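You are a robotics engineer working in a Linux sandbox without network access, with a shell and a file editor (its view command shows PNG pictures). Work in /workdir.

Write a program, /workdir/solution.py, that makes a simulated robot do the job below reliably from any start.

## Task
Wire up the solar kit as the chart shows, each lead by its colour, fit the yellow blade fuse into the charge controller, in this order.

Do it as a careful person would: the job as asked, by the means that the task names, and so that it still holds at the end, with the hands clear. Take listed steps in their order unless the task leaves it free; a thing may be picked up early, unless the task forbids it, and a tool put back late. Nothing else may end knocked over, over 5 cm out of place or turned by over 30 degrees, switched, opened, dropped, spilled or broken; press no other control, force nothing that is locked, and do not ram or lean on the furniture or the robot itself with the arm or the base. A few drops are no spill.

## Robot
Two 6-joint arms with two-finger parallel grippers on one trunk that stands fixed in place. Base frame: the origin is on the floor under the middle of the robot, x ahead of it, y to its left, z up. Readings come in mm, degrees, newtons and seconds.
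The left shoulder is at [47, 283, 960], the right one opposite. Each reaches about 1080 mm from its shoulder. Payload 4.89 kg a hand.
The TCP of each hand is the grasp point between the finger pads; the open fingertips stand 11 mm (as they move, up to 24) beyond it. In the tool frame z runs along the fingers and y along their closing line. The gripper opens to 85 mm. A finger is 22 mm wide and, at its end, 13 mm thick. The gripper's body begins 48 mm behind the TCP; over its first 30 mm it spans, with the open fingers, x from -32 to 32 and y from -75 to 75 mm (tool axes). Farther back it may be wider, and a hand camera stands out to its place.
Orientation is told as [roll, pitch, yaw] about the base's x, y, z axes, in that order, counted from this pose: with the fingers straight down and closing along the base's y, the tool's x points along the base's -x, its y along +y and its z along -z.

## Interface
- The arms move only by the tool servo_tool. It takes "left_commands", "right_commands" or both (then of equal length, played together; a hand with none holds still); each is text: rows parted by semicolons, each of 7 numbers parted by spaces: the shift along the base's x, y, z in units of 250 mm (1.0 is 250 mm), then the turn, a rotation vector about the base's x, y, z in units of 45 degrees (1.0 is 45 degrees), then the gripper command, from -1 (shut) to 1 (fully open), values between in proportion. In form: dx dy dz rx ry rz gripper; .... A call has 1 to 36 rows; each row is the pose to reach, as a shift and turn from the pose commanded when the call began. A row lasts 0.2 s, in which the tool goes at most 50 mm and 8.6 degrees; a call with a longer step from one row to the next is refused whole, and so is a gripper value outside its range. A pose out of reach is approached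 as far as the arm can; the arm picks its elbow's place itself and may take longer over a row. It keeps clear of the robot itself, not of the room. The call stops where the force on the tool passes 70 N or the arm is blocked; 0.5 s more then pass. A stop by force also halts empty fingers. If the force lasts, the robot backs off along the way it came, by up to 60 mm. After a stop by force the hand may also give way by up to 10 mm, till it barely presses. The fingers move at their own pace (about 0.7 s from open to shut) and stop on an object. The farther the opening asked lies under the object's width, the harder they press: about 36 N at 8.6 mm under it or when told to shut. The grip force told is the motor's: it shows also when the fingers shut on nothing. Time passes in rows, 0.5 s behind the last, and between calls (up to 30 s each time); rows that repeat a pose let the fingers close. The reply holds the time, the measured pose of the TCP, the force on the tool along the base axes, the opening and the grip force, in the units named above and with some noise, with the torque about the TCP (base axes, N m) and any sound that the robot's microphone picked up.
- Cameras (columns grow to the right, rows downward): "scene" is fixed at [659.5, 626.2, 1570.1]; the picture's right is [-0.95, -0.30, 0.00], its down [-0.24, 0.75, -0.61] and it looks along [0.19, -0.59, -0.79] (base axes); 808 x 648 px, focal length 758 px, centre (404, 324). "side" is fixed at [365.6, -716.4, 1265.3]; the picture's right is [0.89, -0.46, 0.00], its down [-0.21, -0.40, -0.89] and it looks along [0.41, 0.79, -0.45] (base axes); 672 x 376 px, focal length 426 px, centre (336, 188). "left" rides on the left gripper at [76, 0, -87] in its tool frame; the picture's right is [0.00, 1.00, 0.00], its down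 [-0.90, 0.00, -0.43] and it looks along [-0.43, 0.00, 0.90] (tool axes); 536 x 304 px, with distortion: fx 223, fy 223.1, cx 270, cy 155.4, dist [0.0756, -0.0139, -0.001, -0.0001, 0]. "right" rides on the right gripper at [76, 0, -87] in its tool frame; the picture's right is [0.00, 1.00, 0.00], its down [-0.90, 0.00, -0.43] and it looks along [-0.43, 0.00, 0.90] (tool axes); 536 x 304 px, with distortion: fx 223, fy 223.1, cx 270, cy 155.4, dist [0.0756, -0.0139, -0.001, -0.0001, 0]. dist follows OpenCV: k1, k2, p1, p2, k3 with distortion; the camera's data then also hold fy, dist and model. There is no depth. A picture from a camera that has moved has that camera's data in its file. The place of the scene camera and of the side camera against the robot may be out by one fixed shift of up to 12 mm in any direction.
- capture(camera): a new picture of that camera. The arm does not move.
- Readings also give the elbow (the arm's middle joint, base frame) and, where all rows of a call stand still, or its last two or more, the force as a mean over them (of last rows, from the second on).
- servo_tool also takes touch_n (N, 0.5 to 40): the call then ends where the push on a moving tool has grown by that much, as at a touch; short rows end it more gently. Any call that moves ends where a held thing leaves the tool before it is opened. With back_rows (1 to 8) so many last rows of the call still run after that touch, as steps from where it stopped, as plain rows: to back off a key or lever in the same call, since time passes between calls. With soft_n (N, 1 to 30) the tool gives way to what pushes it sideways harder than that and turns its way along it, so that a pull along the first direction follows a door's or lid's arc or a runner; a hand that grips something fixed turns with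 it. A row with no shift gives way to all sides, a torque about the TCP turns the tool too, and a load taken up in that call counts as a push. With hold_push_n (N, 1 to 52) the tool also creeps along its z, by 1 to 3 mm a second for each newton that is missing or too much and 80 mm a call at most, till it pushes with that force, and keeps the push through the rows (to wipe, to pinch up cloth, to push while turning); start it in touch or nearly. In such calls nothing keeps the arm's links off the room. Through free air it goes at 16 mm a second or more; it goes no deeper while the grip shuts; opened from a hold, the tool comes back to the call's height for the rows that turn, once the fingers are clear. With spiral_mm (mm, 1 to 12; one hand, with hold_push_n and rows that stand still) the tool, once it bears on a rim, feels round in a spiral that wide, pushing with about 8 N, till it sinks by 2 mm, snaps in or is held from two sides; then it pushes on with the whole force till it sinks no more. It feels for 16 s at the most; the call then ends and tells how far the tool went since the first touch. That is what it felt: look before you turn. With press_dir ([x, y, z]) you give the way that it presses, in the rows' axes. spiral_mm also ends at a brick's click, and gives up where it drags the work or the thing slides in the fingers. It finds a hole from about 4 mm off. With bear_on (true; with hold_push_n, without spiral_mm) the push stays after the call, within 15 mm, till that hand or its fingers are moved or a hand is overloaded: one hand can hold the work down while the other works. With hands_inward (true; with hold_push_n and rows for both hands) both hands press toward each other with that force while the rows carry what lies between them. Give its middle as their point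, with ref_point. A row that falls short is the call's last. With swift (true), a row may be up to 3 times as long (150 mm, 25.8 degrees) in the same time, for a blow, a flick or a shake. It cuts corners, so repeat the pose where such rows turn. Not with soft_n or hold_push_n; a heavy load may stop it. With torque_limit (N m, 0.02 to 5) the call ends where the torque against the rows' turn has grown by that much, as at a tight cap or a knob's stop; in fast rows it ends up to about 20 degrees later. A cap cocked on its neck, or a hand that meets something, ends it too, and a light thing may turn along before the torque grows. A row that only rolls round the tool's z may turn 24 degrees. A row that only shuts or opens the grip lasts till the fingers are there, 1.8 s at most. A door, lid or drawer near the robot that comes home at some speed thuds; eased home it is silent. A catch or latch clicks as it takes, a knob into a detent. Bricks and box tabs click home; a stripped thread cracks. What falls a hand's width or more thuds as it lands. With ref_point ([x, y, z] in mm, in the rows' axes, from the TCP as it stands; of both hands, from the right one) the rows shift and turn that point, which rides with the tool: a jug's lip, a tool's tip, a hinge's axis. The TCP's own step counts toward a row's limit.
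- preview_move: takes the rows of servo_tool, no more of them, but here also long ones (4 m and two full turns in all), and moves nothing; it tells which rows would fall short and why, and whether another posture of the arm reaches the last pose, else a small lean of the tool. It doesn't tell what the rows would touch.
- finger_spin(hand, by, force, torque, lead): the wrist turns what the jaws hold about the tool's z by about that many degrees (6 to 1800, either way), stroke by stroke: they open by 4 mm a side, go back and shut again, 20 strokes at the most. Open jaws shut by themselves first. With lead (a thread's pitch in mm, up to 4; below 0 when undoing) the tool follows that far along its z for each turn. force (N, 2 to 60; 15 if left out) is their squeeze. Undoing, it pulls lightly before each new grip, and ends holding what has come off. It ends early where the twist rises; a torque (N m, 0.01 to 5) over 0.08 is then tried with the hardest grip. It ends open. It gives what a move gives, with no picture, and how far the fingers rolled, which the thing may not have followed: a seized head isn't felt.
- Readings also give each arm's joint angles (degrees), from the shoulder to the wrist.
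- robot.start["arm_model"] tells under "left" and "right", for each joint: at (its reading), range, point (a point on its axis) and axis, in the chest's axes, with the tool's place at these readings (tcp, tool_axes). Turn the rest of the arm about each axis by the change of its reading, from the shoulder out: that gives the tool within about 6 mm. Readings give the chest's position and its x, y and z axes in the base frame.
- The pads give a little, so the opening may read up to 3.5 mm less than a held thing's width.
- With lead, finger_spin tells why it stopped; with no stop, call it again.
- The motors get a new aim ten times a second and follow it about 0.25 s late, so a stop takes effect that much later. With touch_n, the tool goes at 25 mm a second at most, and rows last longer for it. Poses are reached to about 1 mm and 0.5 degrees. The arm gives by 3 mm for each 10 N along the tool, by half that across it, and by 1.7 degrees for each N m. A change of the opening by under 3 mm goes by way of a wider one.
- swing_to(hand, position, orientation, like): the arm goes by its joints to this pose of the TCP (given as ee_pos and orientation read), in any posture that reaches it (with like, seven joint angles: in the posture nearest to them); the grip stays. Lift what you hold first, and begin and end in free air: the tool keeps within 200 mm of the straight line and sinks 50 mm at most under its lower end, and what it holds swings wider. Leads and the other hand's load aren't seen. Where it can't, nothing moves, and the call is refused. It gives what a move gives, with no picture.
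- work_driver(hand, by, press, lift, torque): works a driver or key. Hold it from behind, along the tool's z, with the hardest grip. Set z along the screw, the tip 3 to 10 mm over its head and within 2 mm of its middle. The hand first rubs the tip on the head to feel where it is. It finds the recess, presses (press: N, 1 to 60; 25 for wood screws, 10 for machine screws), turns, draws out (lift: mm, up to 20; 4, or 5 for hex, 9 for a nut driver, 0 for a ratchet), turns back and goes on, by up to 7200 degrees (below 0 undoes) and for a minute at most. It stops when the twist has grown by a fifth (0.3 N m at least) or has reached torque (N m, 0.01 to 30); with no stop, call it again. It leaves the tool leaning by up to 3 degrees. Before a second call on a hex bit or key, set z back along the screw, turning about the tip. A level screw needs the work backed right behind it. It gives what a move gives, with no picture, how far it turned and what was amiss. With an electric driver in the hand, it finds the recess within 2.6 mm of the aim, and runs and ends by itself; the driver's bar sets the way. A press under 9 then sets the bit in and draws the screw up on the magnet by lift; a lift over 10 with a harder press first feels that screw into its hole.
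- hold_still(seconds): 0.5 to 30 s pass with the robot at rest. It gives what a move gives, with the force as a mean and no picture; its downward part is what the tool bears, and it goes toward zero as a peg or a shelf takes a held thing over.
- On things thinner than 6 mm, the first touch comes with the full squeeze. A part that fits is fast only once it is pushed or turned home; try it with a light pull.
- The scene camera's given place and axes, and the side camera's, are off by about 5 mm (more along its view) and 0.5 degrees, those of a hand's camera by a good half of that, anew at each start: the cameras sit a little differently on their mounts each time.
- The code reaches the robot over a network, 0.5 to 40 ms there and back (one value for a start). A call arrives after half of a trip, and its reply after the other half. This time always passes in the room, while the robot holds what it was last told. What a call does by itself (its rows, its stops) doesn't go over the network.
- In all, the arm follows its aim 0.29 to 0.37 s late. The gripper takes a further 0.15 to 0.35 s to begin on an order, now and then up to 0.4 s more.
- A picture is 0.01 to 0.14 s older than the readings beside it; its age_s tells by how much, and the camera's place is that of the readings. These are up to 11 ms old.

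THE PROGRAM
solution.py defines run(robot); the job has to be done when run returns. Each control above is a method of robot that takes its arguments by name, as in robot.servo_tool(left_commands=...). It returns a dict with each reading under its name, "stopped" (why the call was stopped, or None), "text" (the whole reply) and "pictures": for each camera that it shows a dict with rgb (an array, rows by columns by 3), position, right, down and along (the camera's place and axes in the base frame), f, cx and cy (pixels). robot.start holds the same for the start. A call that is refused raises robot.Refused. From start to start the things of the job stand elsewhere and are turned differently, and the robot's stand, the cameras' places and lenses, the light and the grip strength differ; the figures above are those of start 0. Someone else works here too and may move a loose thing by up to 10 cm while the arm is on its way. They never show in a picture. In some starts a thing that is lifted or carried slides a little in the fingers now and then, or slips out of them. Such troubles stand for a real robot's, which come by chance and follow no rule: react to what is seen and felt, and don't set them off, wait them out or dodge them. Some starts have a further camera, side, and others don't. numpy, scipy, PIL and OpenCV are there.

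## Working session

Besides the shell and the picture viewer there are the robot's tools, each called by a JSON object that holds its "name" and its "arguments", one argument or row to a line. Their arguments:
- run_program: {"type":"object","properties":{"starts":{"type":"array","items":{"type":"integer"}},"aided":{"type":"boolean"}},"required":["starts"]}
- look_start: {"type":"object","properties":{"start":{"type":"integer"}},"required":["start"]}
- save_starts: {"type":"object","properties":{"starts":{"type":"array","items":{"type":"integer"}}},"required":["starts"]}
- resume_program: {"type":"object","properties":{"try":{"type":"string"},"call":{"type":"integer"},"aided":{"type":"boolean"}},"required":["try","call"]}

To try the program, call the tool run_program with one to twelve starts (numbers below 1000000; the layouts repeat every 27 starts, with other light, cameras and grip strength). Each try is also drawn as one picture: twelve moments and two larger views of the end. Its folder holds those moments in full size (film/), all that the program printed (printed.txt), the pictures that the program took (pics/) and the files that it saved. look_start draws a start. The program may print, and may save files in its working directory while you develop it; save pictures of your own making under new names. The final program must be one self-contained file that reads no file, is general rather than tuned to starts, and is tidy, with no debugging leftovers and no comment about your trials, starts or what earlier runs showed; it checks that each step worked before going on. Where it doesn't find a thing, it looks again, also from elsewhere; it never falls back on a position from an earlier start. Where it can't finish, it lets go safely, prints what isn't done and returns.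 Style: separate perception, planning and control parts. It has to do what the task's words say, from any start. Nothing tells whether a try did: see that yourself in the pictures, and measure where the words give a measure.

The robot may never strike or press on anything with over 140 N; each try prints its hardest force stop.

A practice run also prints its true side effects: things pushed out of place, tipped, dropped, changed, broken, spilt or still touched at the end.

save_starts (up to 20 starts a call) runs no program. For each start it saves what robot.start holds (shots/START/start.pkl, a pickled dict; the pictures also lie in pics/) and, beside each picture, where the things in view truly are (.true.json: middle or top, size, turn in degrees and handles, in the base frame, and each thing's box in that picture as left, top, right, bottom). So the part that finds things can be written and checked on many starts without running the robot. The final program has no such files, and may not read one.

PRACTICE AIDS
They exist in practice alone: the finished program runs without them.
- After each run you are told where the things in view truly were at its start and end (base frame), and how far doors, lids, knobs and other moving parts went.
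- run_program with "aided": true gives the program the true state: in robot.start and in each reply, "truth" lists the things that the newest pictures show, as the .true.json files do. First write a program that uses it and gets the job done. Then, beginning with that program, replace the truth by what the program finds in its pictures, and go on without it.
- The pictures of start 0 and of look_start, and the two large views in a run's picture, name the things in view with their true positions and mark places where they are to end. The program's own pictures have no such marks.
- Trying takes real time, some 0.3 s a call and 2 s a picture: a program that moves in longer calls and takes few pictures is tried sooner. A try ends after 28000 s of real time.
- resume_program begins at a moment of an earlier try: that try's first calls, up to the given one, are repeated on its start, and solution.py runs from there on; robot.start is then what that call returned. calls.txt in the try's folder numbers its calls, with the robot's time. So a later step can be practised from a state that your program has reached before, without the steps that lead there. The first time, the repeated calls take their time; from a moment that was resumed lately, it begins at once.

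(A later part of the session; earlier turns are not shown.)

View /workdir/tmp/a.png

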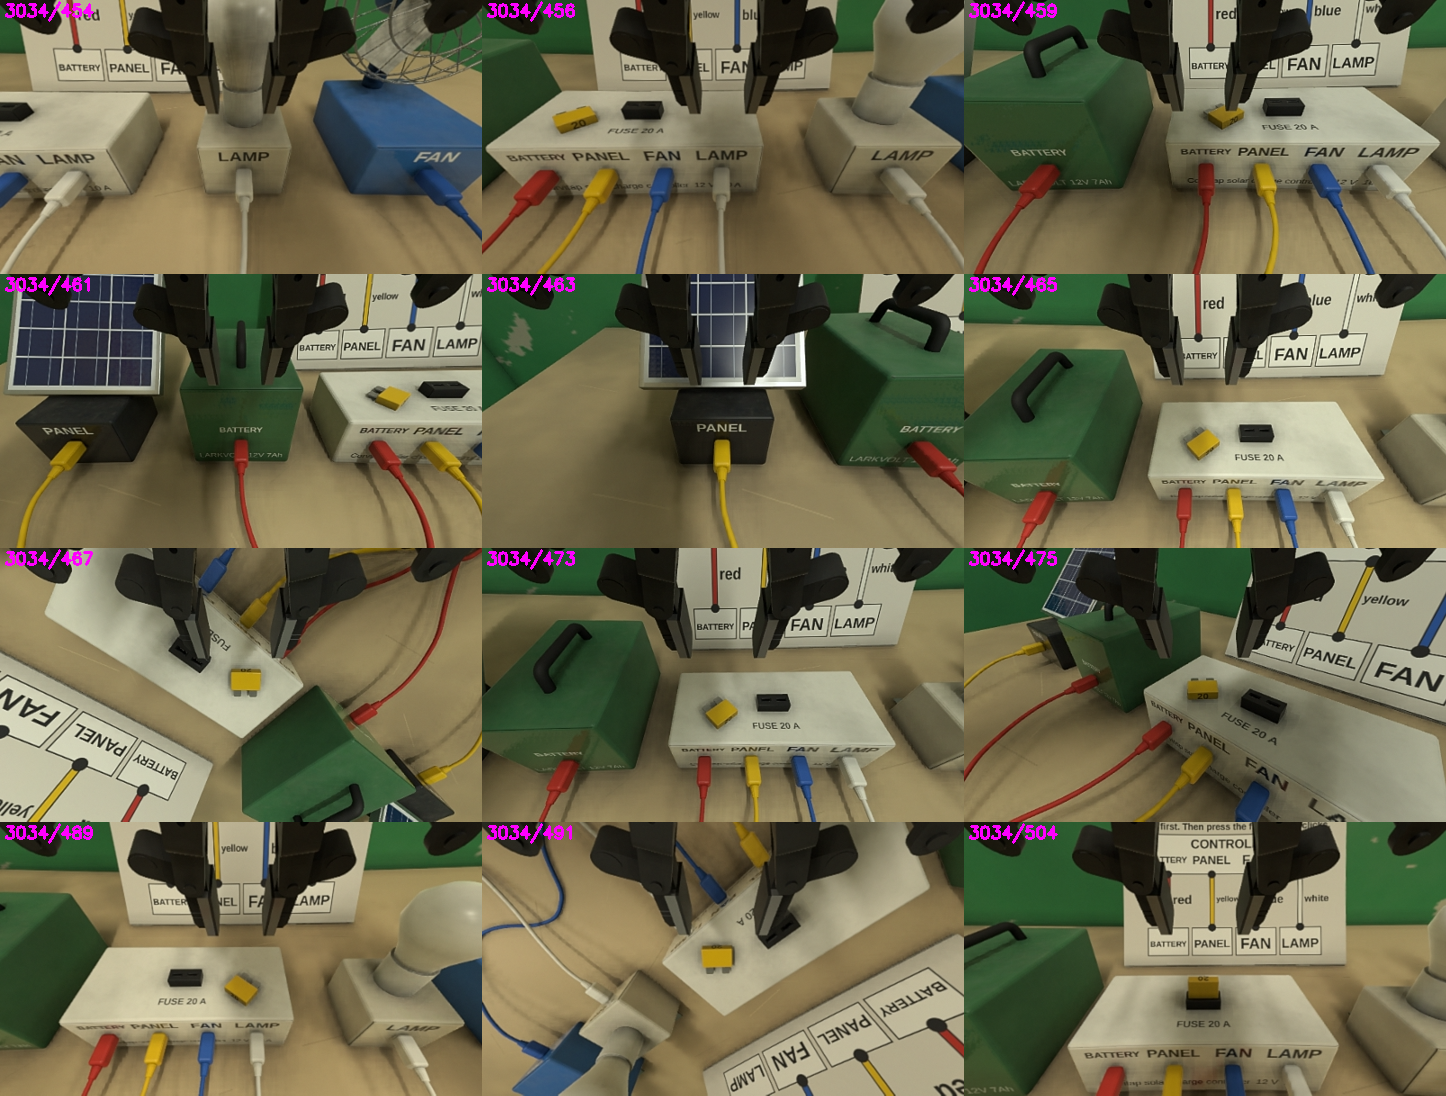

